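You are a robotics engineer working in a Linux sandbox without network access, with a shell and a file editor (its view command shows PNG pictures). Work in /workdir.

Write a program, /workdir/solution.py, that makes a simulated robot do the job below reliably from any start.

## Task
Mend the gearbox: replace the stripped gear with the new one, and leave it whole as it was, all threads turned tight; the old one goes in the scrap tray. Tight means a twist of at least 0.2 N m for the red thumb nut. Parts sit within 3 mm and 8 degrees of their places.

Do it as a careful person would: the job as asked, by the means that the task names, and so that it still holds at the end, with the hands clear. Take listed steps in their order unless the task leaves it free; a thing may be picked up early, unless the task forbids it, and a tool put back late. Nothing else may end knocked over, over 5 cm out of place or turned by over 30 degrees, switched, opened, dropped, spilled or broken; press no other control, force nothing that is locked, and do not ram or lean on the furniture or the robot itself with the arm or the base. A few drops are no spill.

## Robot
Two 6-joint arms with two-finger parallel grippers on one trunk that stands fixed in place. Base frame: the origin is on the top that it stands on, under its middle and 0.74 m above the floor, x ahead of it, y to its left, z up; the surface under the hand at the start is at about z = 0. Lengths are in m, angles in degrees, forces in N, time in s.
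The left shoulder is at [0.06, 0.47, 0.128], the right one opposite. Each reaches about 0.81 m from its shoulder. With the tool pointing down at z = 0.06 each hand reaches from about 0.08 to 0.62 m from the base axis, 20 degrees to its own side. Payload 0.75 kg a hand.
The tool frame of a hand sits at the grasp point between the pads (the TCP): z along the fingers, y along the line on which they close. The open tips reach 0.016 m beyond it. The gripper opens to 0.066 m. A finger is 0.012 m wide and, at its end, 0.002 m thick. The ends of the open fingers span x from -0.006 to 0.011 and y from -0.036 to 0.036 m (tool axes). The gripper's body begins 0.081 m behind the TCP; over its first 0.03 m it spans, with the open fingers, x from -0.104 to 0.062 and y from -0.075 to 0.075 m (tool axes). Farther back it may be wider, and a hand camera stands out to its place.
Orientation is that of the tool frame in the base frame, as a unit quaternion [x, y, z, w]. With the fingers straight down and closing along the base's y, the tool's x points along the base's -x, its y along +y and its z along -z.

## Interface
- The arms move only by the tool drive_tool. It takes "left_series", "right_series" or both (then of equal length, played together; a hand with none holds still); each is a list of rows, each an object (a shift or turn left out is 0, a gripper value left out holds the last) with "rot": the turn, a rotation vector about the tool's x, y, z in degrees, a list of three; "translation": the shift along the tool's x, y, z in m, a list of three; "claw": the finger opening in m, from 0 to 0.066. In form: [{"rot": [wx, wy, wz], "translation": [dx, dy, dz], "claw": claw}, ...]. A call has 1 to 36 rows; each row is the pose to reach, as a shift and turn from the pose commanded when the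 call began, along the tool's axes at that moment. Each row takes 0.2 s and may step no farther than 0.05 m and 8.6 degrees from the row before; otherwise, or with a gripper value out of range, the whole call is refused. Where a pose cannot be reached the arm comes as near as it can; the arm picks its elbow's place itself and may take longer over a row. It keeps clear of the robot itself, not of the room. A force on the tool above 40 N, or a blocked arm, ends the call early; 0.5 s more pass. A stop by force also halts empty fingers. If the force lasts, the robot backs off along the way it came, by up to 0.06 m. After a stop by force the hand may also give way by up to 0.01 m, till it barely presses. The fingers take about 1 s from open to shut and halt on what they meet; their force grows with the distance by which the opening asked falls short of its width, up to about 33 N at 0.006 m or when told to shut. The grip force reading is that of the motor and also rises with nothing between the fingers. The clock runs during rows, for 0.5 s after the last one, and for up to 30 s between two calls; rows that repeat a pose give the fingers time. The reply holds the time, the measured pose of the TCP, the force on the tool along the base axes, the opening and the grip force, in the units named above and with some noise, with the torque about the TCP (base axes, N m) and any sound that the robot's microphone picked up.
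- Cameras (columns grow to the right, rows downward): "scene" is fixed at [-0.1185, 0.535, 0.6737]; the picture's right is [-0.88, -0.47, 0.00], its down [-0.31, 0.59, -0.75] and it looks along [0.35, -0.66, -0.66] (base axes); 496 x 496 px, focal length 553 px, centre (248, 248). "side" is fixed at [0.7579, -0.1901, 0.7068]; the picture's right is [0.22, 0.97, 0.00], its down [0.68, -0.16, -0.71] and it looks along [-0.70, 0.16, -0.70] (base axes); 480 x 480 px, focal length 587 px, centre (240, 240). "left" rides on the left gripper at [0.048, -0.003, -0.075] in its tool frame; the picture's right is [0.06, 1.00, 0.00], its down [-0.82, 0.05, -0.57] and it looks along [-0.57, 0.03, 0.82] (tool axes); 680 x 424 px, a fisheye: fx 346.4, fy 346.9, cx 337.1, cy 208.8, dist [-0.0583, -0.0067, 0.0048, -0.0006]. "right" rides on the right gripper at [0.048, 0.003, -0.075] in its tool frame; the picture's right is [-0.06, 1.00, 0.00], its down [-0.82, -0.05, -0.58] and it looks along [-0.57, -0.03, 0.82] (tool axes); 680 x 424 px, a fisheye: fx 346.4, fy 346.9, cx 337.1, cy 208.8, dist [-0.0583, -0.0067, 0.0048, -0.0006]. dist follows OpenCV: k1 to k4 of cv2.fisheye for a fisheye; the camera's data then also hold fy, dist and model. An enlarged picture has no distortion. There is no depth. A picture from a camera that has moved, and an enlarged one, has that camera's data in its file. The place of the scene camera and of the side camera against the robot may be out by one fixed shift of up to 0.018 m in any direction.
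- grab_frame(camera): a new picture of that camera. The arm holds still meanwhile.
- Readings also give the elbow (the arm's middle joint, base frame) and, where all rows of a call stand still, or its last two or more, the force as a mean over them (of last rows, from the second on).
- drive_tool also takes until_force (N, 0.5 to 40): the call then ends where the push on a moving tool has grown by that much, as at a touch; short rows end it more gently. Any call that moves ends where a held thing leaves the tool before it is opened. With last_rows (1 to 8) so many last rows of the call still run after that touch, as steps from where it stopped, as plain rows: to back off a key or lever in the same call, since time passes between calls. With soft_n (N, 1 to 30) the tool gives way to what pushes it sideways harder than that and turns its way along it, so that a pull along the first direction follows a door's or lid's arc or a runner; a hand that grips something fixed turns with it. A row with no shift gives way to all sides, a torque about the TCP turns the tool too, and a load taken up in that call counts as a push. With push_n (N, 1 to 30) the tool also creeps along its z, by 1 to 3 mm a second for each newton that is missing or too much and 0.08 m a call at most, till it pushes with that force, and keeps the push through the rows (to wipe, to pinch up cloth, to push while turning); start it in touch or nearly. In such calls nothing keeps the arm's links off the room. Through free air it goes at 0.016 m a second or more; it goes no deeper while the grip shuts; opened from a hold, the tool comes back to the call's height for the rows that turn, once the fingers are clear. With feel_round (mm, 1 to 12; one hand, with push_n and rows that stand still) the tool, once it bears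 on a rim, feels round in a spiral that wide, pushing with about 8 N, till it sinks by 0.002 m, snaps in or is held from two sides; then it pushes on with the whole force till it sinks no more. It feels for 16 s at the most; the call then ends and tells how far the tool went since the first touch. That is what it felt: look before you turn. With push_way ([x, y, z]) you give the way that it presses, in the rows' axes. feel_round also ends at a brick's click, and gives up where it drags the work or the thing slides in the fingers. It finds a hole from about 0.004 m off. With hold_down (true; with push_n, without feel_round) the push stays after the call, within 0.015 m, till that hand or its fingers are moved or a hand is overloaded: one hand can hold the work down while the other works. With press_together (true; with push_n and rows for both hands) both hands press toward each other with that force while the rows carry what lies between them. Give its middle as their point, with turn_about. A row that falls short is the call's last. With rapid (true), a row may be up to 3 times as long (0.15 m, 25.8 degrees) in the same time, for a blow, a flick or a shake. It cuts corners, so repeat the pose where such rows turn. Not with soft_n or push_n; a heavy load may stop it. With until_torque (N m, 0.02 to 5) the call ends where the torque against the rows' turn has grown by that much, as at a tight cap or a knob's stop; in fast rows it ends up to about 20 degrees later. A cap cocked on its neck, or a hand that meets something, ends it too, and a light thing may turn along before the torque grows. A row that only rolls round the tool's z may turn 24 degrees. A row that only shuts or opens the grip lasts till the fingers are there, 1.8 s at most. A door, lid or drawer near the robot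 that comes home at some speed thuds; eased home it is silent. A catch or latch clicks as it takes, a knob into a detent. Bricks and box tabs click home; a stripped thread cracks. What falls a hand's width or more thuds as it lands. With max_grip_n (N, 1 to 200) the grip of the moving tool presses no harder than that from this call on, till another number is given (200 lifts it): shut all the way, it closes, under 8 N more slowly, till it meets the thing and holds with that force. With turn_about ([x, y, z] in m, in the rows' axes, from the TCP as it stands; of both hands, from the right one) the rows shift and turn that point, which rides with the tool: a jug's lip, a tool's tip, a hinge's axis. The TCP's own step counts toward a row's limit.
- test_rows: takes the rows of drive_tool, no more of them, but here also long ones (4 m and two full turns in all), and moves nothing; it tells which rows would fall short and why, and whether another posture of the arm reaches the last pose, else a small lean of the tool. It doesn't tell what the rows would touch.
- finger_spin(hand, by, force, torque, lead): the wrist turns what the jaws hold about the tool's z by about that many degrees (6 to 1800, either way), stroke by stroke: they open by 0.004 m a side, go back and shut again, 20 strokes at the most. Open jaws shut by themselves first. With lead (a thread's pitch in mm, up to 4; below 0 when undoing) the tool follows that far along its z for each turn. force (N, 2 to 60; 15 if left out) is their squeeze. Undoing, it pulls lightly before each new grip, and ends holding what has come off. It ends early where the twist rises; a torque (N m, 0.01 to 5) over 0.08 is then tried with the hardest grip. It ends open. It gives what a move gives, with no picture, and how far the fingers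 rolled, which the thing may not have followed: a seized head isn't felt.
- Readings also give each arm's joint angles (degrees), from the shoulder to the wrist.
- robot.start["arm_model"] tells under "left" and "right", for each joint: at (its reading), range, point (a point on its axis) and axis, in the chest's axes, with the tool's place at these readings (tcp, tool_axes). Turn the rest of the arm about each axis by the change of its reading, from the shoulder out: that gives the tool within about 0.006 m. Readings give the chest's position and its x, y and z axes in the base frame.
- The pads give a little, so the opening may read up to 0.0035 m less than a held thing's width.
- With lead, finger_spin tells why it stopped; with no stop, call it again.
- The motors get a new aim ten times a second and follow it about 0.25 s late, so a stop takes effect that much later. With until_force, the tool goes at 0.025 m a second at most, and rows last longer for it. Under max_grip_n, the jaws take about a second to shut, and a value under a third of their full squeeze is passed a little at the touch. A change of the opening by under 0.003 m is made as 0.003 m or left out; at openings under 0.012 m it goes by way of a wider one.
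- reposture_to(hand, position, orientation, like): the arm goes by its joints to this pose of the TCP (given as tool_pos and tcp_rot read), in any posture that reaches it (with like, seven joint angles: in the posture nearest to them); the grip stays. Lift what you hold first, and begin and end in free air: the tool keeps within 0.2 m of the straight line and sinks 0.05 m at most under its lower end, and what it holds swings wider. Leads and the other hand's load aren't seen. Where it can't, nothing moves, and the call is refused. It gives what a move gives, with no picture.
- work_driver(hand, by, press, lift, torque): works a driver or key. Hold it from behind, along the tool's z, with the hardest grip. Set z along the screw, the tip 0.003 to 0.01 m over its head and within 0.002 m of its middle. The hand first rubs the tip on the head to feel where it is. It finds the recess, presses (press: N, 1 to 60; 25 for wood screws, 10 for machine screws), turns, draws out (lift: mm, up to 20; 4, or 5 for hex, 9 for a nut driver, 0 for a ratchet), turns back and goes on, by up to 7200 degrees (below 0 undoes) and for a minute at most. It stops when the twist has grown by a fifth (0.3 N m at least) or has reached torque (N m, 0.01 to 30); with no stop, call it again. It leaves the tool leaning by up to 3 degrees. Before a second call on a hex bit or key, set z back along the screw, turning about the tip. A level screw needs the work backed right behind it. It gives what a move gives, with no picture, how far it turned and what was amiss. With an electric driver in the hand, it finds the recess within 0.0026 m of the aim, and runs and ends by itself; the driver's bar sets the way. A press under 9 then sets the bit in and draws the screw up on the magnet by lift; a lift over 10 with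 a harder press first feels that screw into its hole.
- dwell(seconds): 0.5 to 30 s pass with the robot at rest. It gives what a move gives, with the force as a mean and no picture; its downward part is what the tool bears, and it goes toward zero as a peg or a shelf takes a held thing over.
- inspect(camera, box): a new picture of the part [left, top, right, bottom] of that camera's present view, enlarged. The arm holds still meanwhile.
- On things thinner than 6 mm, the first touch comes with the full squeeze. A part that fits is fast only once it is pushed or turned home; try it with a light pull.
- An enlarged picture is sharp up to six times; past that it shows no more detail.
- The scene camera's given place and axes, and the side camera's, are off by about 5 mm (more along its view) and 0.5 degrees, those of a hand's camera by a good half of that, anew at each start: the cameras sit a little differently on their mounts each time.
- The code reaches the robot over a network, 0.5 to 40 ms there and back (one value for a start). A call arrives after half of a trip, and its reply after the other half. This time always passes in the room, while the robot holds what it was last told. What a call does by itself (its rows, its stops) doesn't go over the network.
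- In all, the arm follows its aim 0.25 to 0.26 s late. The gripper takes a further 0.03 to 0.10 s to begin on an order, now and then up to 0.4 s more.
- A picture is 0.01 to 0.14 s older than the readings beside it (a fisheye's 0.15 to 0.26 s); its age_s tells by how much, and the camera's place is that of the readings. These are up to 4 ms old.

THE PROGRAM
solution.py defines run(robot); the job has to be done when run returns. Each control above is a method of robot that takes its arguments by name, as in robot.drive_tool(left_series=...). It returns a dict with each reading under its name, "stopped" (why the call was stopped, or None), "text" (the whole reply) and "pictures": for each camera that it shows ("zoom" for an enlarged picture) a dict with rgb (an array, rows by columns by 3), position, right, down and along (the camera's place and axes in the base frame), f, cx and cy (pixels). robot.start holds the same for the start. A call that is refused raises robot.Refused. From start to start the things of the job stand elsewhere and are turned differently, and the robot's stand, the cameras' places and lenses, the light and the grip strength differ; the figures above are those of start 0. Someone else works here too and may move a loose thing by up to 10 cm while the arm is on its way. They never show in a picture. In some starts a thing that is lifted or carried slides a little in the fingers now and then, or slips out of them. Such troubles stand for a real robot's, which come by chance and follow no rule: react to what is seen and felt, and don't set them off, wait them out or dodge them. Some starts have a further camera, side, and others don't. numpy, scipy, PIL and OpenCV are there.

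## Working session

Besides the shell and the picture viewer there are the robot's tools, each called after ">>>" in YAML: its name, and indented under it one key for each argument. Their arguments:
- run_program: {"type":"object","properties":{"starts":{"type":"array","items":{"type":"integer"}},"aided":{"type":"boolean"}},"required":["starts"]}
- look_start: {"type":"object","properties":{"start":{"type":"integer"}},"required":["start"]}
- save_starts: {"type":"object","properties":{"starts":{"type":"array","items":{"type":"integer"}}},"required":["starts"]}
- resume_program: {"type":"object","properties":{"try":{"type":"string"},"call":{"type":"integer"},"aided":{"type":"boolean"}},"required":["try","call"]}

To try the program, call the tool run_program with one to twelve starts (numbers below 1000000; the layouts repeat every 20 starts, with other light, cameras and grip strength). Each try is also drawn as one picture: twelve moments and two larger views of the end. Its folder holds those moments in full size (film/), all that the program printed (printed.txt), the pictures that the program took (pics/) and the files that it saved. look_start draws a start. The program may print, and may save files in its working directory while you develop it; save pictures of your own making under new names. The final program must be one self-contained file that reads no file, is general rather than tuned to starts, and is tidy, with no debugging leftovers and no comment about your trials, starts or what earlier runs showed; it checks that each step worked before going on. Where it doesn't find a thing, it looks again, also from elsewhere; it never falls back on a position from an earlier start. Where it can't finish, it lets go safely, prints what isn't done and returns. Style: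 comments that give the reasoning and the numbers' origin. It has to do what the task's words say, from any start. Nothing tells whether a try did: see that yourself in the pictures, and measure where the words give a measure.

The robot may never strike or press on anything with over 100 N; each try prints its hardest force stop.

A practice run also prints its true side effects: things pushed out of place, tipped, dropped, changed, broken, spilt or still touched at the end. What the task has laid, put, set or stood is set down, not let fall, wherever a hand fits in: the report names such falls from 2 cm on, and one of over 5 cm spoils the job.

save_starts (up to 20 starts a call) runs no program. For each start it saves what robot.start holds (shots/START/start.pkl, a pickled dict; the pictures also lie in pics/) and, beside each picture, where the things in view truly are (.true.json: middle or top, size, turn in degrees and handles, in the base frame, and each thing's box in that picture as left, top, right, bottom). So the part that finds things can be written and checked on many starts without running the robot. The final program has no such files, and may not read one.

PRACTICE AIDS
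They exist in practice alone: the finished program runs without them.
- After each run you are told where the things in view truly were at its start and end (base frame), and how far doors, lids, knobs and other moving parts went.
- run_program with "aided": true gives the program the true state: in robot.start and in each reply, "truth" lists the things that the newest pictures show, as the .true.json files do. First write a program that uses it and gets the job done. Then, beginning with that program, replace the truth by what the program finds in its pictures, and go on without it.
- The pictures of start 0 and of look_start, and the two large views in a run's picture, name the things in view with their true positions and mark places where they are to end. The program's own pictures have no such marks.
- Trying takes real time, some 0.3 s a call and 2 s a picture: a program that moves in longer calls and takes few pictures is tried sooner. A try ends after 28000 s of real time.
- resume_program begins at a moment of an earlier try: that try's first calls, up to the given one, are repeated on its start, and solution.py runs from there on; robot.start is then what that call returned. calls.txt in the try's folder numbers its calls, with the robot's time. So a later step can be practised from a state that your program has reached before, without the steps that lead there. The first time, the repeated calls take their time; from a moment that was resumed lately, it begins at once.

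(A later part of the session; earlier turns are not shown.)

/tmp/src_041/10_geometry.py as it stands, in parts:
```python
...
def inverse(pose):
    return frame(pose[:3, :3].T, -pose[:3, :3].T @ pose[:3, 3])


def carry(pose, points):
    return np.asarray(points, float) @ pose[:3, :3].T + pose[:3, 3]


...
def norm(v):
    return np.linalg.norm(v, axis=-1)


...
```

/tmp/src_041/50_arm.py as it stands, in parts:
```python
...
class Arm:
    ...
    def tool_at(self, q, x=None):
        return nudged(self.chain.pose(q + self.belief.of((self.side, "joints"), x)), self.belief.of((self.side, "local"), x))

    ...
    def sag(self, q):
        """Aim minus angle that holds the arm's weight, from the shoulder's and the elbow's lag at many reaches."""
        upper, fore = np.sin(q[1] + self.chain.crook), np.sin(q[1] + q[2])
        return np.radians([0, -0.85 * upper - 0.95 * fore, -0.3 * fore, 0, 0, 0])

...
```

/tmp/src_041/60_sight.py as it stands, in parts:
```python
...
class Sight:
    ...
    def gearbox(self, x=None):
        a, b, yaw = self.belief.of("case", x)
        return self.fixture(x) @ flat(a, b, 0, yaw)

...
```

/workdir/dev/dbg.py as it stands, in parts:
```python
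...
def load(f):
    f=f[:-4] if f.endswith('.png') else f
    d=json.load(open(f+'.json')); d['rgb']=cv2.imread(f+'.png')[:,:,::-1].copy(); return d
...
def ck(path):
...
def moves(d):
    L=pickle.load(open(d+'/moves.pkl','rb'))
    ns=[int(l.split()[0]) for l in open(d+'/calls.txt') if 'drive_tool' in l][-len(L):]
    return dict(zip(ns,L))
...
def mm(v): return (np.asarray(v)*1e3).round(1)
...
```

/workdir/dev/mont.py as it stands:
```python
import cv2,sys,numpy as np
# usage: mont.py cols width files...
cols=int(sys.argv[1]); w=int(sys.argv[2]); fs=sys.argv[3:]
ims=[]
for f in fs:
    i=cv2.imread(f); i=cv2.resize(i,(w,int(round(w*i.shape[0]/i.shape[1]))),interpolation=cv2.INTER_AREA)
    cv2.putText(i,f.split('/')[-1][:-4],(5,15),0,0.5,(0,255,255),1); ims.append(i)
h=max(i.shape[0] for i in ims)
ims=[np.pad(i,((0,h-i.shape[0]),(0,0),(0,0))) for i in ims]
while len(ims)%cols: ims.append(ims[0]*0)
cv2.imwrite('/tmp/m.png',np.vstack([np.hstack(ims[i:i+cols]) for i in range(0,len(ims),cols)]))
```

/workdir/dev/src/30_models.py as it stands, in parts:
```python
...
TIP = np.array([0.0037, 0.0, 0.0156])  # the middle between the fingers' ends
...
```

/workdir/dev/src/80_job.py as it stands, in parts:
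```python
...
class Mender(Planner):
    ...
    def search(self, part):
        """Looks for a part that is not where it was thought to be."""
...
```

View /workdir/runs/042_start110/film.png

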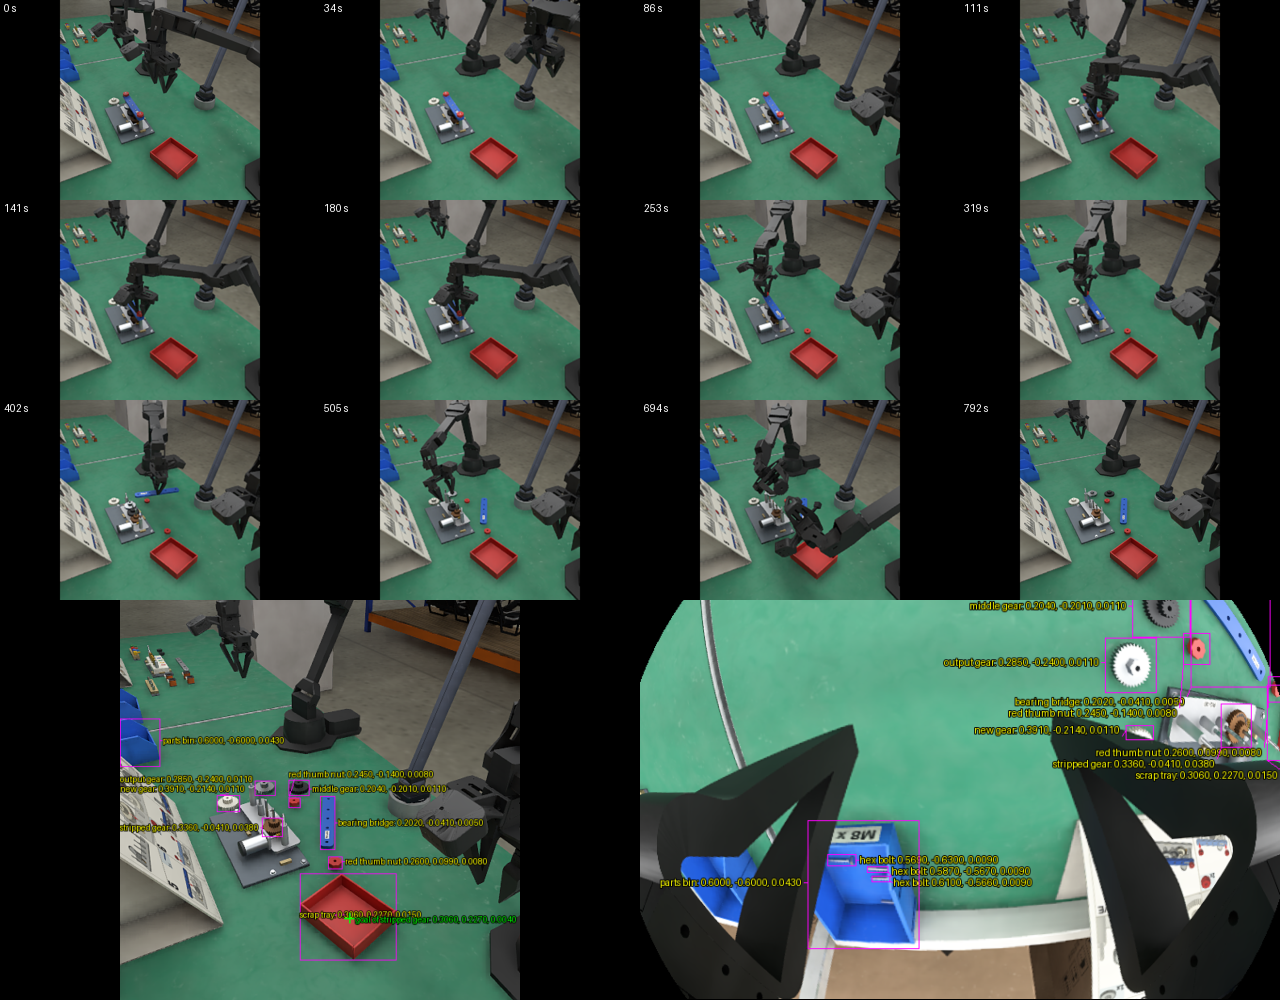

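```bash
cd /workdir; export OMP_NUM_THREADS=1 OPENBLAS_NUM_THREADS=1; grep -H "slipped\|tipped" runs/02[5-9]*/log.txt runs/03[0-6]*/log.txt | cut -c1-120; grep -H tipped runs/04*/log.txt; echo; grep -H " load " runs/03[0-6]*/log.txt runs/04*/log.txt | python3 -c "
import sys,re,numpy as np
for l in sys.stdin:
    m=re.search(r'\[([-\d. ]+)\] tilt ([\d.]+)',l)
    if m:
        v=np.array(m.group(1).split(),float)
        if np.linalg.norm(v)>2.0 or float(m.group(2))>3.5: print(l.strip().replace('/log.txt','')[5:130])
"
```

```text
runs/030_start28/log.txt:[333 841] TROUBLE the output gear slipped out of the fingers
runs/033_start20/log.txt:[325 635] TROUBLE the output gear has tipped in the fingers
runs/033_start26/log.txt:[303 618] TROUBLE the output gear slipped out of the fingers
runs/033_start34/log.txt:[117 325] TROUBLE the first nut has tipped in the fingers
runs/033_start38/log.txt:[191 426] TROUBLE the output gear slipped out of the fingers
runs/036_start43/log.txt:[181] the first nut slipped out of the fingers
runs/036_start43/log.txt:[219] the second nut slipped out of the fingers
runs/036_start43/log.txt:[248] the bridge slipped out of the fingers
runs/036_start43/log.txt:[277] the output gear slipped out of the fingers
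runs/036_start43/log.txt:[308] the middle gear slipped out of the fingers
runs/040_start42/log.txt:[225 574] TROUBLE the bridge has tipped in the fingers
runs/040_start42/log.txt:[289 708] TROUBLE the output gear has tipped in the fingers
runs/041_start107/log.txt:[179 476] TROUBLE the second nut has tipped in the fingers

030_start22:[258 529]    load new gear 0.94 [-0.2  0.1  5.3] tilt 0.2 w 19.6
030_start22:[279 563]    load middle gear 0.92 [ 0.2 -0.3  3.4] tilt 0.1 w 19.6
030_start23:[409 883]    load bridge 0.93 [ 0.  -1.   3.8] tilt 0.3 w 29.3
030_start27:[121 338]    load first nut 0.73 [-1.8 -0.1  2.1] tilt 0.3 w 26.4
030_start28:[113 324]    load first nut 0.73 [-1.6 -0.1  2.2] tilt 0.6 w 26.5
031_start21:[228 575]    load middle gear 0.32 [ 0.5 -0.6 -1.9] tilt 0.8 w 19.6
031_start21:[228 575]    load middle gear 0.32 [ 0.5 -0.6 -1.9] tilt 0.8 w 19.6
031_start36:[181 399]    load bridge 0.95 [-0.4 -0.1  2.7] tilt 0.4 w 29.3
033_start20:[97 217]    load first nut 0.89 [-0.5 -0.4  5.3] tilt 0.8 w 26.0 1
033_start20:[294 590]    load middle gear 0.92 [0.  1.  3.6] tilt 0.2 w 19.5 1
033_start20:[325 635]    load output gear 0.89 [ 1.9  0.1 -0.4] tilt 8.4 w 18.0 3
033_start26:[433 864]    load second nut 0.87 [ 0.8 -0.7 -0.7] tilt 3.6 w 26.2 3
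033_start34:[117 325]    load first nut 0.93 [ 0.9  0.2 -0.2] tilt 4.2 w 25.9 3
033_start39:[316 650]    load bridge 0.93 [-0.1  0.   2.4] tilt 0.1 w 29.3 1
033_start39:[342 694]    load first nut 0.9 [ 1.1 -0.5 -0.7] tilt 3.7 w 25.7 3
035_start47:[222 562]    load output gear 0.95 [ 0.2 -0.   6.5] tilt 0.1 w 17.8 1
035_start47:[283 678]    load new gear 0.88 [ 0.2 -0.9  1.9] tilt 1.4 w 19.5 1
035_start47:[474 1097]    load second nut 0.91 [ 1.4  0.6 -0.9] tilt 3.8 w 26.0 3
040_start42:[225 574]    load bridge 0.91 [-0.7  0.1  2. ] tilt 4.2 w 29.3 2
040_start42:[289 708]    load output gear 0.94 [-4.  -0.2 -0.3] tilt 16.7 w 18.0 6
041_start102:[335 708]    load new gear 0.85 [-0.1 -0.4  3.7] tilt 0.3 w 19.5 10
041_start106:[224 522]    load output gear 0.95 [-2.1 -0.1  0.1] tilt 2.1 w 18.2 1
041_start107:[179 476]    load second nut 0.89 [ 1.1  0.6 -0.1] tilt 4.0 w 25.9 3
042_start108:[407 1038]    load middle gear 0.84 [-1.6  0.5  1.5] tilt 2.8 w 19.4 10
042_start108:[428 1071]    load middle gear 0.92 [1.8 0.2 3.9] tilt 0.8 w 19.5 1
042_start111:[184 582]    load second nut 0.91 [ 0.8 -0.   4.7] tilt 2.1 w 26.0 1
042_start111:[354 965]    load stripped gear 0.73 [-1.3 -0.3 -1.5] tilt 0.5 w 19.6 10
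```

```bash
cd /workdir; export OMP_NUM_THREADS=1 OPENBLAS_NUM_THREADS=1; cat > /tmp/a.py <<'E'
exec(open('/workdir/dev/dbg.py').read())
# all draw-offs of gears: shut on pinion near a shaft, then two lifts
for d in sorted(glob.glob('runs/035*')+glob.glob('runs/041*')+glob.glob('runs/042*')):
    cks=sorted(glob.glob(d+'/ck_0[4-5].pkl'))
    if not cks: continue
    M=ck(cks[-1]); G=inverse(M.gearbox())
    L=pickle.load(open(d+'/moves.pkl','rb'))
    for n in range(1,len(L)-2):
        side,path,q,f,t,w,st=L[n]
        if 0.016<w<0.023 and L[n-1][5]>0.028:
            a=M.arms[side=='right']; P=[carry(G@a.tool_at(L[n+k][2]),TIP) for k in range(3)]
            if abs(P[0][0])<0.005 and abs(P[0][1])<0.045:
                print(d[5:],side[0],'y%4.0f'%(P[0][1]*1e3),mm(P[1]-P[0]),mm(P[2]-P[0]),'Fz',[float(L[n+k][3][2]) for k in (1,2)],'w',mm([L[n+k][5] for k in range(3)]),'sh %.2f'%np.degrees(L[n+1][1][-1][1]-L[n+1][2][1]-a.sag(L[n+1][2])[1]))
E
timeout 500 python3 /tmp/a.py
```

```text
035_start42 r y -37 [-0.1 -0.2  9.1] [ 0.6 -0.4 38. ] Fz [-7.1, -6.9] w [19.9 19.9 19.9] sh -1.39
035_start42 r y  -2 [-0.1 -0.3 10.6] [-1.  -0.  50.2] Fz [-5.8, -5.5] w [19.7 19.7 19.7] sh -1.17
035_start42 l y  33 [ 0.2  0.1 10.3] [ 0.1  1.4 59.6] Fz [-6.0, -5.3] w [19.7 19.7 19.7] sh -1.59
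035_start43 r y -40 [ 0.   0.2 10.6] [ 0.1  0.8 38.9] Fz [-7.0, -7.7] w [19.8 19.8 19.8] sh -1.65
035_start43 l y  -2 [-0.4  0.7  8.3] [-0.5  0.7 47.6] Fz [-7.2, -5.8] w [19.8 19.8 19.8] sh -1.06
035_start43 l y  34 [-0.   0.4  9.4] [ 0.3  0.3 60.2] Fz [-6.2, -6.7] w [19.8 19.8 19.8] sh -1.17
035_start47 r y -39 [0.2 0.2 8.3] [-1.2 -2.2 35.7] Fz [-9.4, -8.0] w [17.8 17.8 17.8] sh -1.14
035_start47 r y  -2 [-0.2 -0.2  9.3] [-0.9 -1.8 48. ] Fz [-7.8, -5.8] w [19.5 19.5 19.5] sh -1.06
035_start47 l y  34 [-0.4  0.2  8.9] [-0.6  1.1 58.7] Fz [-6.1, -4.6] w [19.7 19.7 19.7] sh -1.29
035_start48 r y -37 [-0.1 -0.5 11.4] [-0.1  1.  38.6] Fz [-7.5, -8.9] w [19.2 19.2 19.2] sh -0.98
035_start48 r y   0 [-0.2 -0.1 11.8] [-0.  -0.7 51.3] Fz [-5.9, -5.5] w [19.6 19.6 19.6] sh -0.98
035_start48 l y  35 [ 0.1 -0.  10.9] [-0.1  0.9 59.3] Fz [-4.8, -6.2] w [19.6 19.6 19.6] sh -1.06
035_start51 r y -38 [-0. -0. 10.] [-0.4  0.2 38.2] Fz [-8.4, -8.4] w [19.5 19.5 19.5] sh -1.03
035_start51 r y  -2 [ 0.3  0.1 11.5] [-0.2 -0.9 50.3] Fz [-7.2, -5.5] w [19.5 19.5 19.5] sh -1.01
035_start51 l y  33 [-0.4  0.3  9.3] [-0.6  0.8 59.3] Fz [-5.4, -5.4] w [19.5 19.5 19.5] sh -1.32
035_start52 r y -38 [-0.3  0.  10.1] [ 0.5 -1.6 38.3] Fz [-6.9, -7.4] w [19.8 19.8 19.8] sh -1.01
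035_start52 r y  -2 [-0.   0.  11.6] [ 0.3 -0.8 49. ] Fz [-6.5, -5.4] w [19.5 19.5 19.5] sh -0.93
035_start52 r y  33 [-0.3  0.4  9. ] [-1.  -0.8 59.3] Fz [-5.0, -5.6] w [19.8 19.8 19.8] sh -1.29
035_start54 r y -39 [-0.4 -0.1  9.6] [-0.7 -0.4 38.8] Fz [-8.3, -8.2] w [17.9 17.9 17.9] sh -1.33
035_start54 r y  -1 [-0.2 -0.3 11.7] [ 0.2 -0.6 50.4] Fz [-7.7, -6.8] w [19.6 19.6 19.6] sh -0.87
035_start54 l y  34 [ 0.2 -0.  11.2] [-0.2 -0.4 61.3] Fz [-5.6, -6.0] w [19.9 19.9 19.9] sh -1.39
035_start58 r y -38 [ 0.1 -0.1 10.5] [ 0.1  0.5 39. ] Fz [-8.0, -7.8] w [19.8 19.8 19.8] sh -1.65
035_start58 r y  -1 [-0.2 -0.4 13.3] [-0.2 -0.8 51.3] Fz [-6.0, -6.1] w [19.5 19.5 19.5] sh -1.29
035_start58 l y  34 [-0.3  0.1  9. ] [-0.1  0.4 59. ] Fz [-5.8, -5.6] w [19.8 19.8 19.8] sh -1.22
041_start100 r y -37 [0.  0.  9.4] [ 0.3  0.1 38.4] Fz [-8.4, -8.5] w [20. 20. 20.] sh -1.51
041_start100 r y  -3 [ 0.1  0.7 12.3] [-0.1  0.6 52. ] Fz [-5.8, -5.7] w [19.8 19.8 19.8] sh -1.16
041_start100 l y  35 [ 0.1 -0.2  8.3] [-0.1  0.6 60.5] Fz [-5.7, -3.4] w [19.8 19.8 19.8] sh -1.25
041_start101 l y -39 [-0.2 -0.1  6.4] [-0.4  0.1 34.3] Fz [-8.2, -7.7] w [19.8 19.8 19.8] sh -1.33
041_start102 r y -38 [ 0.1  0.  10.8] [-0.3 -0.5 38. ] Fz [-7.6, -7.0] w [19.8 19.8 19.8] sh -1.38
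041_start102 r y  -0 [-0.3 -0.1 11.3] [-0.4 -1.1 50.4] Fz [-5.9, -5.1] w [19.8 19.8 20.8] sh -1.04
041_start102 l y  34 [-0.3  0.5  8.4] [ 0.1  0.8 57.1] Fz [-5.5, -5.7] w [19.8 19.8 19.8] sh -1.23
041_start104 r y -37 [-0.2 -0.8 10.3] [-0.7 -0.5 35.4] Fz [-3.8, -8.1] w [20.1 20.1 20.1] sh -1.47
041_start104 r y  -2 [-0.1 -0.5  9.7] [-0.1 -1.1 49.4] Fz [-7.1, -5.9] w [19.7 19.7 19.7] sh -1.30
041_start104 l y  34 [-0.2  0.4  9.7] [ 0.6 -0.4 59.2] Fz [-7.3, -6.1] w [19.7 19.7 19.7] sh -1.18
041_start105 r y -38 [ 0.4 -0.2 10.1] [ 0.5  0.8 36.7] Fz [-6.2, -7.3] w [19.9 19.9 19.9] sh -1.13
041_start105 r y  -1 [0.1 0.4 9.3] [ 0.7  0.8 48.6] Fz [-5.9, -5.2] w [19.7 19.7 19.7] sh -1.33
041_start106 r y -38 [-0.8 -1.7  6.9] [-0.4 -1.5 34.2] Fz [-7.4, -8.0] w [19.5 18.2 18.2] sh -1.32
041_start106 r y  -1 [-0.1 -0.4  7.6] [-1.  -1.3 47.7] Fz [-6.2, -5.3] w [19.8 19.8 19.8] sh -1.26
041_start106 l y  34 [-0.2  0.2  7.6] [-0.3  0.3 57. ] Fz [-5.9, -6.8] w [19.8 19.8 19.8] sh -1.13
041_start107 r y -38 [-0.4  0.3 10.6] [-0.2 -0.  37.9] Fz [-7.7, -8.3] w [17.8 17.8 17.8] sh -1.38
041_start107 r y  -1 [-0.4 -0.2 10.7] [ 0.1 -0.7 49.4] Fz [-5.9, -4.5] w [19.4 19.4 19.4] sh -1.21
041_start107 l y  34 [-0.4  0.6  7.3] [-0.5  1.  57.9] Fz [-5.4, -2.0] w [19.6 19.6 19.6] sh -1.46
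042_start108 r y -38 [-0.1 -0.4  9. ] [ 1.7 -2.  37.4] Fz [-8.3, -6.6] w [19.5 19.5 19.5] sh -1.39
042_start108 r y  -1 [-0.1 -0.4 11. ] [-0.1 -1.4 51.1] Fz [-9.1, -6.5] w [19.7 19.7 19.7] sh -0.97
042_start108 l y  33 [-0.   0.7  7.9] [ 0.5  1.3 58.7] Fz [-5.9, -5.2] w [19.7 19.7 19.7] sh -1.18
042_start109 r y -37 [ 0.1 -0.2  9.1] [-1.  -1.7 37.9] Fz [-9.0, -7.9] w [20. 20. 20.] sh -1.34
042_start109 r y  -2 [-0.1 -0.3 10.7] [-0.4 -0.9 49.3] Fz [-6.9, -6.2] w [19.8 19.8 19.8] sh -0.99
042_start109 l y  34 [-0.   0.9  3.9] [ 0.4  0.6 52.7] Fz [-5.4, -3.2] w [19.6 19.6 19.6] sh -0.30
042_start110 r y -37 [-0.1 -0.7  7.5] [-1.1 -1.6 34.1] Fz [-7.9, -7.1] w [20. 20. 20.] sh -1.52
042_start110 r y  -1 [-0.   0.2  9.5] [-0.8 -1.1 28.7] Fz [-4.9, -1.2] w [19.8 19.8  5.5] sh -1.28
042_start111 r y -38 [-0.  -0.3 11.1] [-0.2 -0.6 38.1] Fz [-8.0, -8.1] w [19.3 19.3 19.3] sh -1.03
042_start111 r y  -2 [-0.1  0.1 11. ] [-0.   0.9 50.1] Fz [-6.9, -6.6] w [19.6 19.6 19.6] sh -1.00
042_start111 l y  33 [-0.7  0.7  8.7] [ 0.3  0.4 57.4] Fz [-5.7, -5.6] w [19.6 19.6 19.6] sh -1.02
042_start112 r y -39 [-0.3  0.2 12.8] [ 0.3 -0.  40.2] Fz [-8.5, -7.6] w [20. 20. 20.] sh -1.05
042_start112 r y  -2 [ 0.2  0.2 13.7] [ 0.7  1.  52.8] Fz [-5.7, -4.9] w [19.4 19.4 19.4] sh -0.74
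042_start113 r y -38 [-0.  -0.3  8.3] [-0.8 -1.2 35.7] Fz [-9.9, -8.2] w [19.8 19.8 19.8] sh -1.70
042_start113 r y  -2 [-0.   0.1 11.3] [-0.7 -0.  50.6] Fz [-6.6, -5.1] w [19.6 19.6 19.6] sh -1.19
042_start113 l y  32 [-0.5  0.7  7.1] [-0.9  0.5 47.4] Fz [-4.0, -3.2] w [19.6 19.6 19.6] sh -0.21
042_start114 r y -38 [-0.3 -0.1 10.2] [-0.2 -0.8 38.3] Fz [-8.1, -7.3] w [17.8 17.8 17.8] sh -1.16
042_start114 r y  -1 [-0.2 -0.1 11.3] [ 0.  -1.  50.9] Fz [-7.1, -6.3] w [19.6 19.6 19.6] sh -1.02
042_start114 l y  32 [-0.5  0.8  6.1] [-0.2 -0.1 56.3] Fz [-7.4, -5.8] w [19.9 19.9 19.9] sh -1.30
042_start115 l y -37 [0.  0.4 8.5] [-0.4  1.1 33.8] Fz [-6.6, -7.0] w [20. 20. 20.] sh -1.31
042_start115 l y  -2 [-0.2  0.2 10.9] [-0.4  0.3 49.2] Fz [-4.6, -5.2] w [19.8 19.8 19.8] sh -0.92
042_start115 l y  34 [-0.5 -0.2 11.6] [-0.5 -0.1 60.9] Fz [-4.9, -5.7] w [19.8 19.8 19.8] sh -0.81
042_start116 r y -37 [-0.3 -0.2  8.4] [-0.2 -0.2 37.1] Fz [-7.3, -8.2] w [19.9 19.9 19.9] sh -1.39
042_start116 l y  -2 [0.1 0.  9.3] [ 0.1  0.2 47.3] Fz [-6.0, -4.8] w [19.8 19.8 19.8] sh -1.25
042_start116 l y  35 [0.1 0.4 7.6] [ 0.1  0.2 57.2] Fz [-6.4, -5.5] w [19.8 19.8 19.8] sh -1.22
042_start117 r y -38 [ 0.2 -0.4 11.5] [-1.  -1.1 39.3] Fz [-7.4, -7.8] w [19.5 19.5 19.2] sh -1.51
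042_start117 l y  -2 [ 0.2 -0.2  9.7] [-0.2 -0.7 49.9] Fz [-5.4, -6.6] w [19.8 19.8 19.8] sh -1.41
042_start117 l y  34 [ 0.1 -0.2 11.4] [-0.1 -0.1 61.2] Fz [-5.0, -6.1] w [19.8 19.8 19.8] sh -0.94
```

```bash
cd /workdir; f() { grep -v "  v[0-9]\|twist\|on pin\|lowered\|caught" runs/042_start$1/log.txt | cut -c1-150; }; f 113 | sed -n '/CK 06/,$p' | head -50; echo; f 114 | sed -n '/CK 10/,$p' | head -36; ls runs/042_start113/v3[6-9]* runs/042_start114/v39* runs/042_start114/v4*
```

```text
[250 552] CK 06 call 250 t 551.6
[250 552] take stripped gear None
[255 564]    part stripped gear 0.6 [ 0.  -0.4 -0.8] z 19.2
[261 577] set_down stripped gear left
[264 581] TROUBLE the stripped gear slipped out of the fingers
[264 581] search stripped gear None
[269 594]    part stripped gear 0.35 [0.1 0.3 9.6] z 29.6
[284 632]    fallen 0.43 0.43 71 [383.    2.   25.7] tilt 84
[289 652]    fallen 0.57 0.38 65 [352.5  14.4  36. ] tilt 118
[294 668]    fallen 0.77 0.57 94 [356.6   5.9  37.7] tilt 87
[298 678]    fallen 0.77 0.52 88 [357.4  -7.4  35.4] tilt 93
[302 689]    fallen 0.77 0.48 84 [337.7  -0.5  22.4] tilt 98
[302 689] EXAMINE str lead [ 6. 46. 15.]
[319 724]    fallen 0.54 0.45 78 [371.   18.8  19.7] tilt 116
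[323 740]    fallen 0.57 0.46 78 [344.2   7.3  16.7] tilt 57
[328 753]    fallen 0.83 0.65 109 [355.9   6.3  38.6] tilt 88
[333 770]    fallen 0.83 0.5 59 [367.   14.5  43.9] tilt 57
[338 787]    fallen 0.83 0.42 73 [352.9   2.9  29. ] tilt 141
[338 787] EXAMINE str lead [-14.  34.  77.]
[359 838] EXAMINE str lead [-108.  198.   15.]
[359 838] TROUBLE the stripped gear was not found
[359 838] search stripped gear None
[364 853]    part stripped gear 0.35 [-0.3  0.3 10.8] z 30.8
[372 869]    fallen 0.68 0.67 110 [356.6   6.6  38.6] tilt 88
[377 886]    fallen 0.68 0.45 75 [350.8  11.1  21.5] tilt 151
[382 903]    fallen 0.68 0.64 107 [356.    7.2  39.1] tilt 86
[386 916]    fallen 0.68 0.5 84 [360.2   6.4  32.4] tilt 105
[390 930]    fallen 0.68 0.49 85 [371.3   5.9  23.7] tilt 121
[390 930] EXAMINE str lead [16. 54. 15.] seen [ 5. 61. 39.] t87 
[390 930] take stripped gear None
[390 930] TROUBLE no hand can take the stripped gear
[390 930] take stripped gear None
[390 930] TROUBLE no hand can take the stripped gear
[390 930] take stripped gear None
[390 930] TROUBLE no hand can take the stripped gear
[390 930] take stripped gear None
[390 930] TROUBLE no hand can take the stripped gear
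[390 930] take stripped gear None
[390 930] TROUBLE no hand can take the stripped gear
[390 930] take stripped gear None
[390 930] TROUBLE no hand can take the stripped gear
[390 930] CK end call 390 t 929.5
[392 965] Not done: put the stripped gear in the scrap tray; put the new gear on; put the middle gear on; put the output gear on; put the bridge on; s

[373 850] CK 10 call 373 t 850.4
[373 850] take bridge None
[378 862]    part bridge 0.99 [-0.3 -0.1 -0. ] z 1.4
[384 870] put_on bridge right
[387 876] TROUBLE the bridge slipped out of the fingers
[387 876] search bridge None
[394 890]    fallen 0.54 1.0 201 [ 315.6 -292.3   13.9] tilt 35
[402 918]    fallen 0.54 0.99 196 [ 316.1 -292.3   13.8] tilt 33
[402 918] EXAMINE bri lead [ 162. -245.    4.] seen [ 161. -242.   14.] t35 
[402 918] take bridge None
[405 929]    part bridge 0.76 [ 0.9 -0.8 -0.4] z 9.7
[410 937] put_on bridge right
[414 943]    load bridge 0.64 [-0.9 -0.5  0.9] tilt 0.6 w 30.1 10
[417 970] TROUBLE the bridge slipped out of the fingers
[417 970] search bridge None
[422 978]    part bridge 0.18 [ 0.5 -0.1 -1.3] z 63.7
[431 997]    fallen 0.92 1.0 204 [ 72.7 -32.6   4. ] tilt 3
[434 1011]    fallen 0.92 1.0 203 [ 72.4 -32.3   3.9] tilt 0
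[437 1019]    fallen 0.92 0.92 156 [ 68.7 -26.5  -4. ] tilt 8
[437 1019] EXAMINE bri lead [-83.  17.   4.] seen [-83.  17.   4.] t0 
[437 1019] take bridge None
[437 1019] TROUBLE no hand can take the bridge
[437 1019] take bridge None
[437 1019] TROUBLE no hand can take the bridge
[437 1019] take bridge None
[437 1019] TROUBLE no hand can take the bridge
[437 1019] take bridge None
[437 1019] TROUBLE no hand can take the bridge
[437 1019] take bridge None
[437 1019] TROUBLE no hand can take the bridge
[437 1019] take bridge None
[437 1019] TROUBLE no hand can take the bridge
[437 1019] CK end call 437 t 1019.4
[439 1039] Not done: put the bridge on; screw the first nut tight; screw the second nut tight.
runs/042_start113/v364.jpg
runs/042_start113/v369.jpg
runs/042_start113/v372.jpg
runs/042_start113/v377.jpg
runs/042_start113/v382.jpg
runs/042_start113/v386.jpg
runs/042_start113/v390.jpg
runs/042_start114/v391.jpg
runs/042_start114/v394.jpg
runs/042_start114/v398.jpg
runs/042_start114/v402.jpg
runs/042_start114/v405.jpg
runs/042_start114/v414.jpg
runs/042_start114/v422.jpg
runs/042_start114/v425.jpg
runs/042_start114/v428.jpg
runs/042_start114/v431.jpg
runs/042_start114/v434.jpg
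runs/042_start114/v437.jpg
```

```bash
cd /workdir/runs; python3 ../dev/mont.py 3 600 042_start113/v{364,372,382}.jpg 042_start114/v{391,394,402,405,414,422}.jpg; cd /workdir; export OMP_NUM_THREADS=1 OPENBLAS_NUM_THREADS=1; cat > /tmp/a.py <<'E'
exec(open('/workdir/dev/dbg.py').read())
d='runs/042_start114'
M=ck(d+'/ck_end.pkl')
for n,(side,path,q,f,t,w,st) in moves(d).items():
    a=M.arms[side=='right']; T=a.tool_at(q)
    if 402<n<420: print(n,side,len(path),mm(T[:3,3]),T[:3,2].round(2),f,mm(w),st)
E
timeout 500 python3 /tmp/a.py
```

```text
403 right 27 [ 305.  -318.9   53.3] [ 0.34  0.12 -0.93] [1.5 0.7 5.4] 41.6 None
406 right 6 [ 311.7 -317.3   35.1] [ 0.33  0.12 -0.93] [0.1 1.6 4.6] 41.6 None
407 right 6 [ 316.8 -318.3   26.2] [ 0.33  0.13 -0.93] [0.7 0.6 4. ] 41.6 None
408 right 4 [ 316.5 -318.5   26. ] [ 0.34  0.12 -0.93] [ 1.7 -0.2  1.2] 41.6 None
409 right 4 [ 315.4 -318.    25.7] [ 0.34  0.12 -0.93] [-0.7 -1.5  1.3] 41.6 None
410 right 3 [ 315.  -318.2   25.5] [ 0.33  0.12 -0.94] [2.8 2.  0.1] 30.1 None
411 right 8 [ 313.8 -317.2  129.7] [ 0.33  0.12 -0.94] [-0.3  0.4 -6.8] 30.1 None
412 right 15 [152.7 -77.5 121.1] [-0.07  0.08 -0.99] [-0.8 -5.2  0.3] 30.1 None
415 right 6 [154.9 -74.1 113.5] [-0.07  0.08 -0.99] [-2.9 -9.1 -1.4] 30.1 None
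416 right 12 [154.4 -73.4 105.1] [-0.07  0.09 -0.99] [ 0.3 -1.4 15.8] 30.1 None
417 right 10 [148.3 -71.7  88.3] [-0.09  0.09 -0.99] [-0.7  0.8  0.2] 8.8 was stopped by force
418 right 5 [149.4 -70.4 133.3] [-0.08  0.1  -0.99] [ 0.  -0.4 -5.8] 8.8 None
```

View /tmp/m.png

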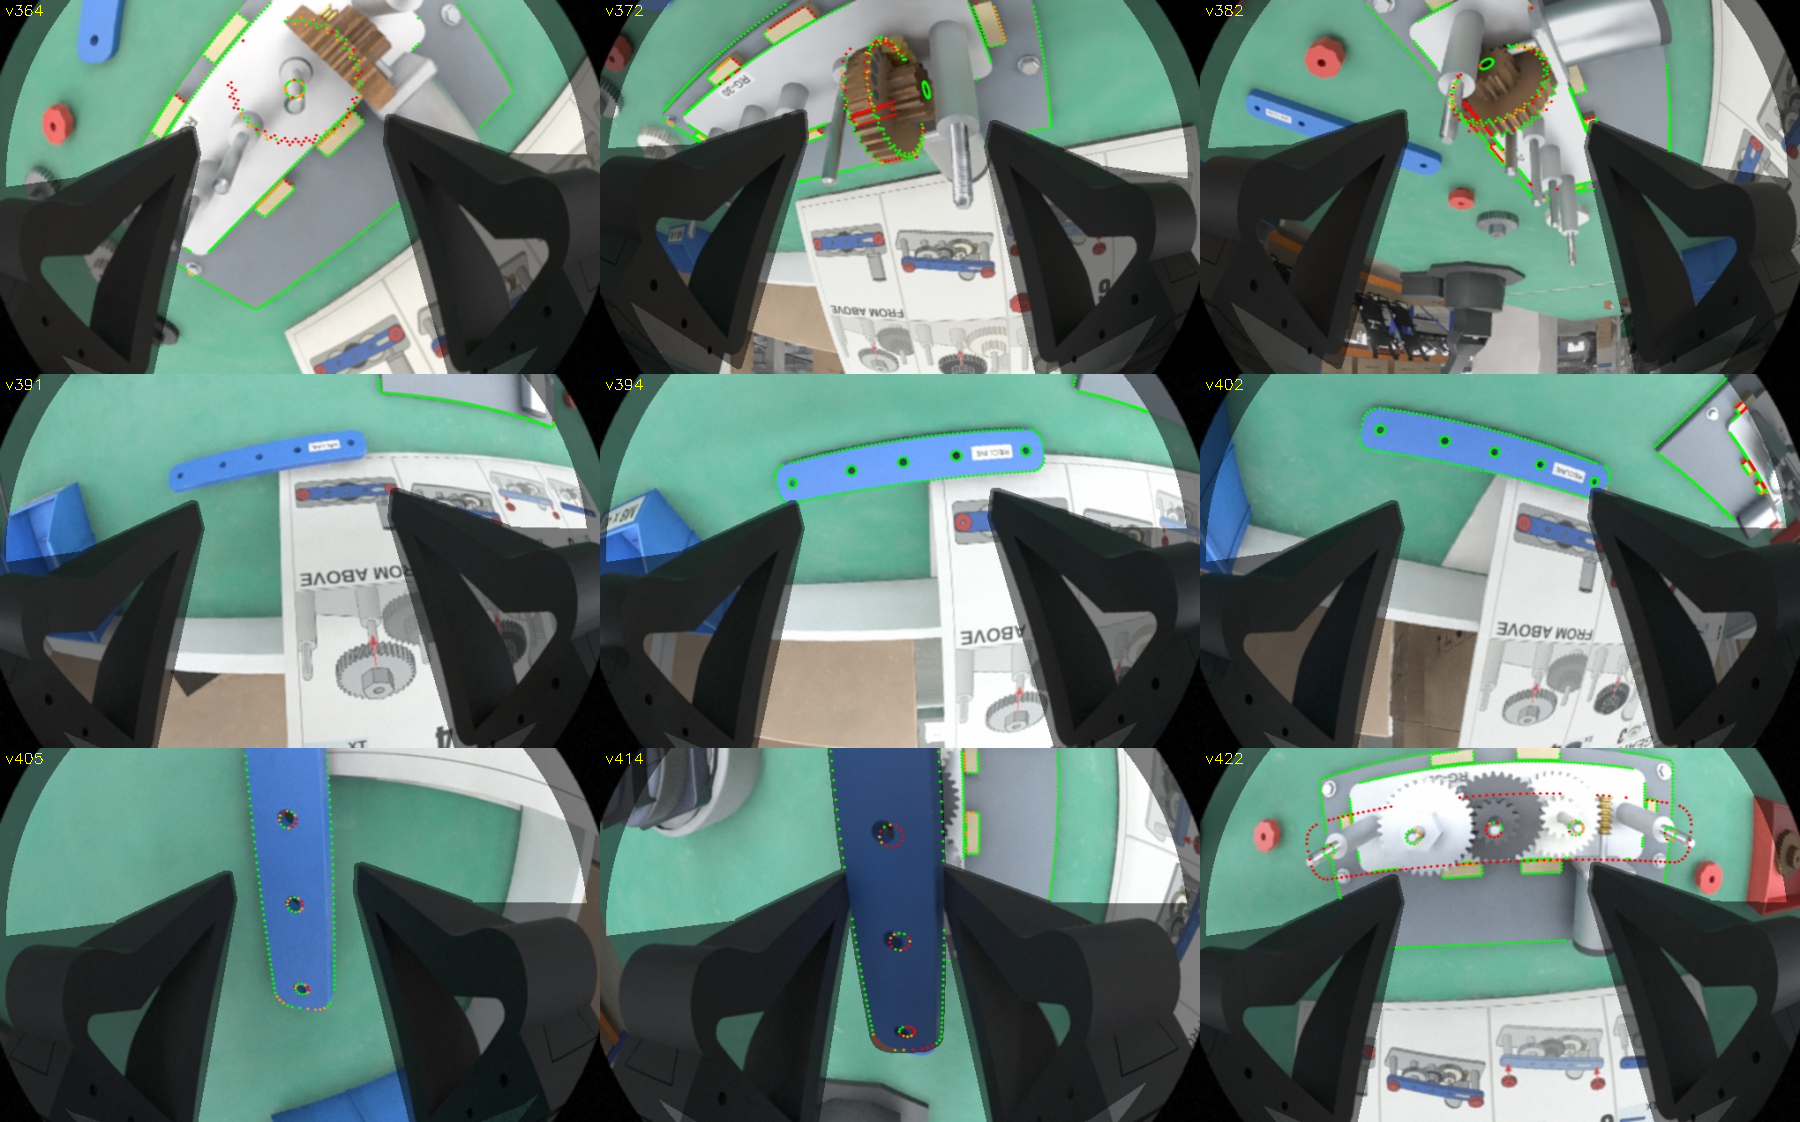

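```bash
cd /workdir; cat runs/03[3-5]*/log.txt runs/04[12]*/log.txt | python3 -c "
import sys,re,collections,numpy as np
S=collections.defaultdict(list); last=''
for l in sys.stdin:
    m=re.match(r'\[.*?\] (take|set_down|put_on|straddle|search|hand_over) ',l)
    if m: last=m.group(1)
    m=re.search(r'   (part|load) ([a-z ]+) ([\d.]+) \[.*\] (?:z|tilt) ([-\d.]+)',l)
    if m and last!='search':
        n=m.group(2).split()[-1] if 'nut' in m.group(2) else m.group(2)
        S[m.group(1),n,last,'seat' if m.group(1)=='part' and float(m.group(4))>12 else ''].append(float(m.group(3)))
for k in sorted(S): v=np.sort(S[k]); print(k,len(v),v[:7],np.median(v))
"
```

```text
('load', 'bridge', 'hand_over', '') 2 [0.84 0.85] 0.845
('load', 'bridge', 'put_on', '') 26 [0.64 0.87 0.88 0.89 0.9  0.9  0.91] 0.94
('load', 'bridge', 'set_down', '') 39 [0.43 0.71 0.76 0.81 0.81 0.82 0.82] 0.93
('load', 'middle gear', 'hand_over', '') 11 [0.86 0.86 0.87 0.88 0.89 0.89 0.91] 0.89
('load', 'middle gear', 'put_on', '') 27 [0.83 0.85 0.86 0.87 0.87 0.87 0.88] 0.89
('load', 'middle gear', 'set_down', '') 31 [0.84 0.88 0.9  0.9  0.9  0.9  0.9 ] 0.93
('load', 'new gear', 'hand_over', '') 1 [0.91] 0.91
('load', 'new gear', 'put_on', '') 32 [0.5  0.52 0.53 0.55 0.59 0.62 0.64] 0.88
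('load', 'new gear', 'set_down', '') 3 [0.92 0.96 0.99] 0.96
('load', 'nut', 'hand_over', '') 1 [1.] 1.0
('load', 'nut', 'put_on', '') 51 [0.82 0.85 0.85 0.85 0.86 0.87 0.87] 0.93
('load', 'nut', 'set_down', '') 73 [0.85 0.85 0.86 0.87 0.87 0.87 0.87] 0.93
('load', 'output gear', 'hand_over', '') 1 [0.91] 0.91
('load', 'output gear', 'put_on', '') 29 [0.82 0.84 0.84 0.85 0.86 0.88 0.88] 0.9
('load', 'output gear', 'set_down', '') 39 [0.91 0.92 0.92 0.92 0.92 0.93 0.93] 0.96
('load', 'stripped gear', 'set_down', '') 27 [0.68 0.69 0.7  0.71 0.71 0.71 0.72] 0.73
('part', 'bridge', 'put_on', 'seat') 25 [0.81 0.82 0.84 0.85 0.86 0.86 0.86] 0.88
('part', 'bridge', 'set_down', '') 36 [0.96 0.97 0.97 0.97 0.97 0.97 0.98] 0.99
('part', 'bridge', 'take', '') 41 [0.   0.07 0.71 0.75 0.76 0.91 0.96] 0.99
('part', 'bridge', 'take', 'seat') 37 [0.67 0.84 0.84 0.84 0.85 0.86 0.86] 0.88
('part', 'middle gear', 'put_on', 'seat') 27 [0.69 0.72 0.73 0.74 0.74 0.74 0.75] 0.79
('part', 'middle gear', 'set_down', '') 31 [0.36 0.88 0.89 0.89 0.9  0.91 0.91] 0.93
('part', 'middle gear', 'take', '') 38 [0.   0.84 0.87 0.89 0.89 0.89 0.89] 0.925
('part', 'middle gear', 'take', 'seat') 42 [0.48 0.68 0.68 0.69 0.69 0.74 0.74] 0.8
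('part', 'new gear', 'put_on', 'seat') 27 [0.24 0.64 0.66 0.68 0.74 0.76 0.82] 0.87
('part', 'new gear', 'set_down', '') 3 [0.97 0.97 0.97] 0.97
('part', 'new gear', 'take', '') 35 [0.1  0.19 0.83 0.85 0.86 0.88 0.88] 0.95
('part', 'nut', 'put_on', 'seat') 50 [0.77 0.78 0.79 0.79 0.79 0.8  0.8 ] 0.845
('part', 'nut', 'set_down', '') 71 [0.82 0.85 0.87 0.87 0.88 0.89 0.89] 0.95
('part', 'nut', 'straddle', 'seat') 244 [0.72 0.73 0.75 0.76 0.76 0.77 0.77] 0.86
('part', 'nut', 'take', '') 62 [0.28 0.88 0.88 0.88 0.9  0.9  0.9 ] 0.95
('part', 'nut', 'take', 'seat') 74 [0.76 0.77 0.78 0.79 0.79 0.8  0.8 ] 0.86
('part', 'output gear', 'put_on', 'seat') 27 [0.76 0.77 0.78 0.78 0.78 0.78 0.78] 0.81
('part', 'output gear', 'set_down', '') 39 [0.9  0.91 0.92 0.93 0.93 0.93 0.93] 0.95
('part', 'output gear', 'take', '') 42 [0.12 0.17 0.91 0.92 0.92 0.93 0.94] 0.96
('part', 'output gear', 'take', 'seat') 35 [0.76 0.76 0.76 0.77 0.77 0.78 0.79] 0.84
('part', 'scrap tray', 'set_down', '') 27 [0.93 0.96 1.   1.   1.   1.   1.  ] 1.0
('part', 'stripped gear', 'set_down', '') 27 [0.74 0.75 0.75 0.76 0.76 0.77 0.77] 0.79
('part', 'stripped gear', 'take', '') 4 [0.75 0.77 0.79 0.81] 0.78
('part', 'stripped gear', 'take', 'seat') 29 [0.6  0.62 0.62 0.65 0.65 0.66 0.66] 0.68
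```

```bash
cd /workdir; grep -H "load new gear 0.[56]\|part new gear 0.[26]\|part stripped gear 0.6[0-3 ]\|part stripped gear 0.6 " runs/03[3-5]*/log.txt runs/04[12]*/log.txt | cut -c6-120
```

```text
033_start33/log.txt:[237 506]    part stripped gear 0.62 [-0.1 -0.3 -0.9] z 19.1
033_start34/log.txt:[259 615]    part stripped gear 0.62 [ 0.   0.2 -0.9] z 19.1
033_start34/log.txt:[289 671]    load new gear 0.64 [-0.4 -1.7  0.2] tilt 0.2 w 19.2 10
033_start34/log.txt:[299 690]    part new gear 0.64 [-0.2  0.3  1.5] z 21.5
035_start51/log.txt:[306 799]    load new gear 0.59 [-0.5  0.6  0.2] tilt 0.2 w 19.5 10
035_start51/log.txt:[309 804]    load new gear 0.5 [-0.3  0.6  0.1] tilt 0.8 w 19.5 10
035_start51/log.txt:[312 808]    load new gear 0.52 [-0.5  0.6  0.3] tilt 0.2 w 19.5 10
035_start51/log.txt:[315 813]    load new gear 0.55 [-0.5  0.6  0.3] tilt 0.2 w 19.5 10
035_start51/log.txt:[318 818]    load new gear 0.53 [-0.6  0.5  0.3] tilt 0.6 w 19.5 10
035_start51/log.txt:[341 854]    load new gear 0.62 [-0.1  0.3  0.3] tilt 0.5 w 19.5 10
035_start51/log.txt:[349 871]    part new gear 0.24 [ 2.6 -0.1  4.6] z 24.6
035_start51/log.txt:[353 876]    part new gear 0.6 [0.1 0.4 1. ] z 21.0
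035_start52/log.txt:[346 875]    part new gear 0.66 [-0.2  0.1  0.3] z 20.3
041_start104/log.txt:[308 642]    part new gear 0.26 [ 1.2 -0.   9.4] z 29.4
042_start111/log.txt:[384 1023]    part new gear 0.68 [-0.1 -0.1  0.6] z 20.6
042_start113/log.txt:[255 564]    part stripped gear 0.6 [ 0.  -0.4 -0.8] z 19.2
```

```bash
cd /workdir/runs; python3 ../dev/mont.py 3 600 035_start51/v{306,309,341,349,353}.jpg 033_start34/v{289,299}.jpg 042_start113/v255.jpg 033_start33/v237.jpg
```

```text
(no output)
```

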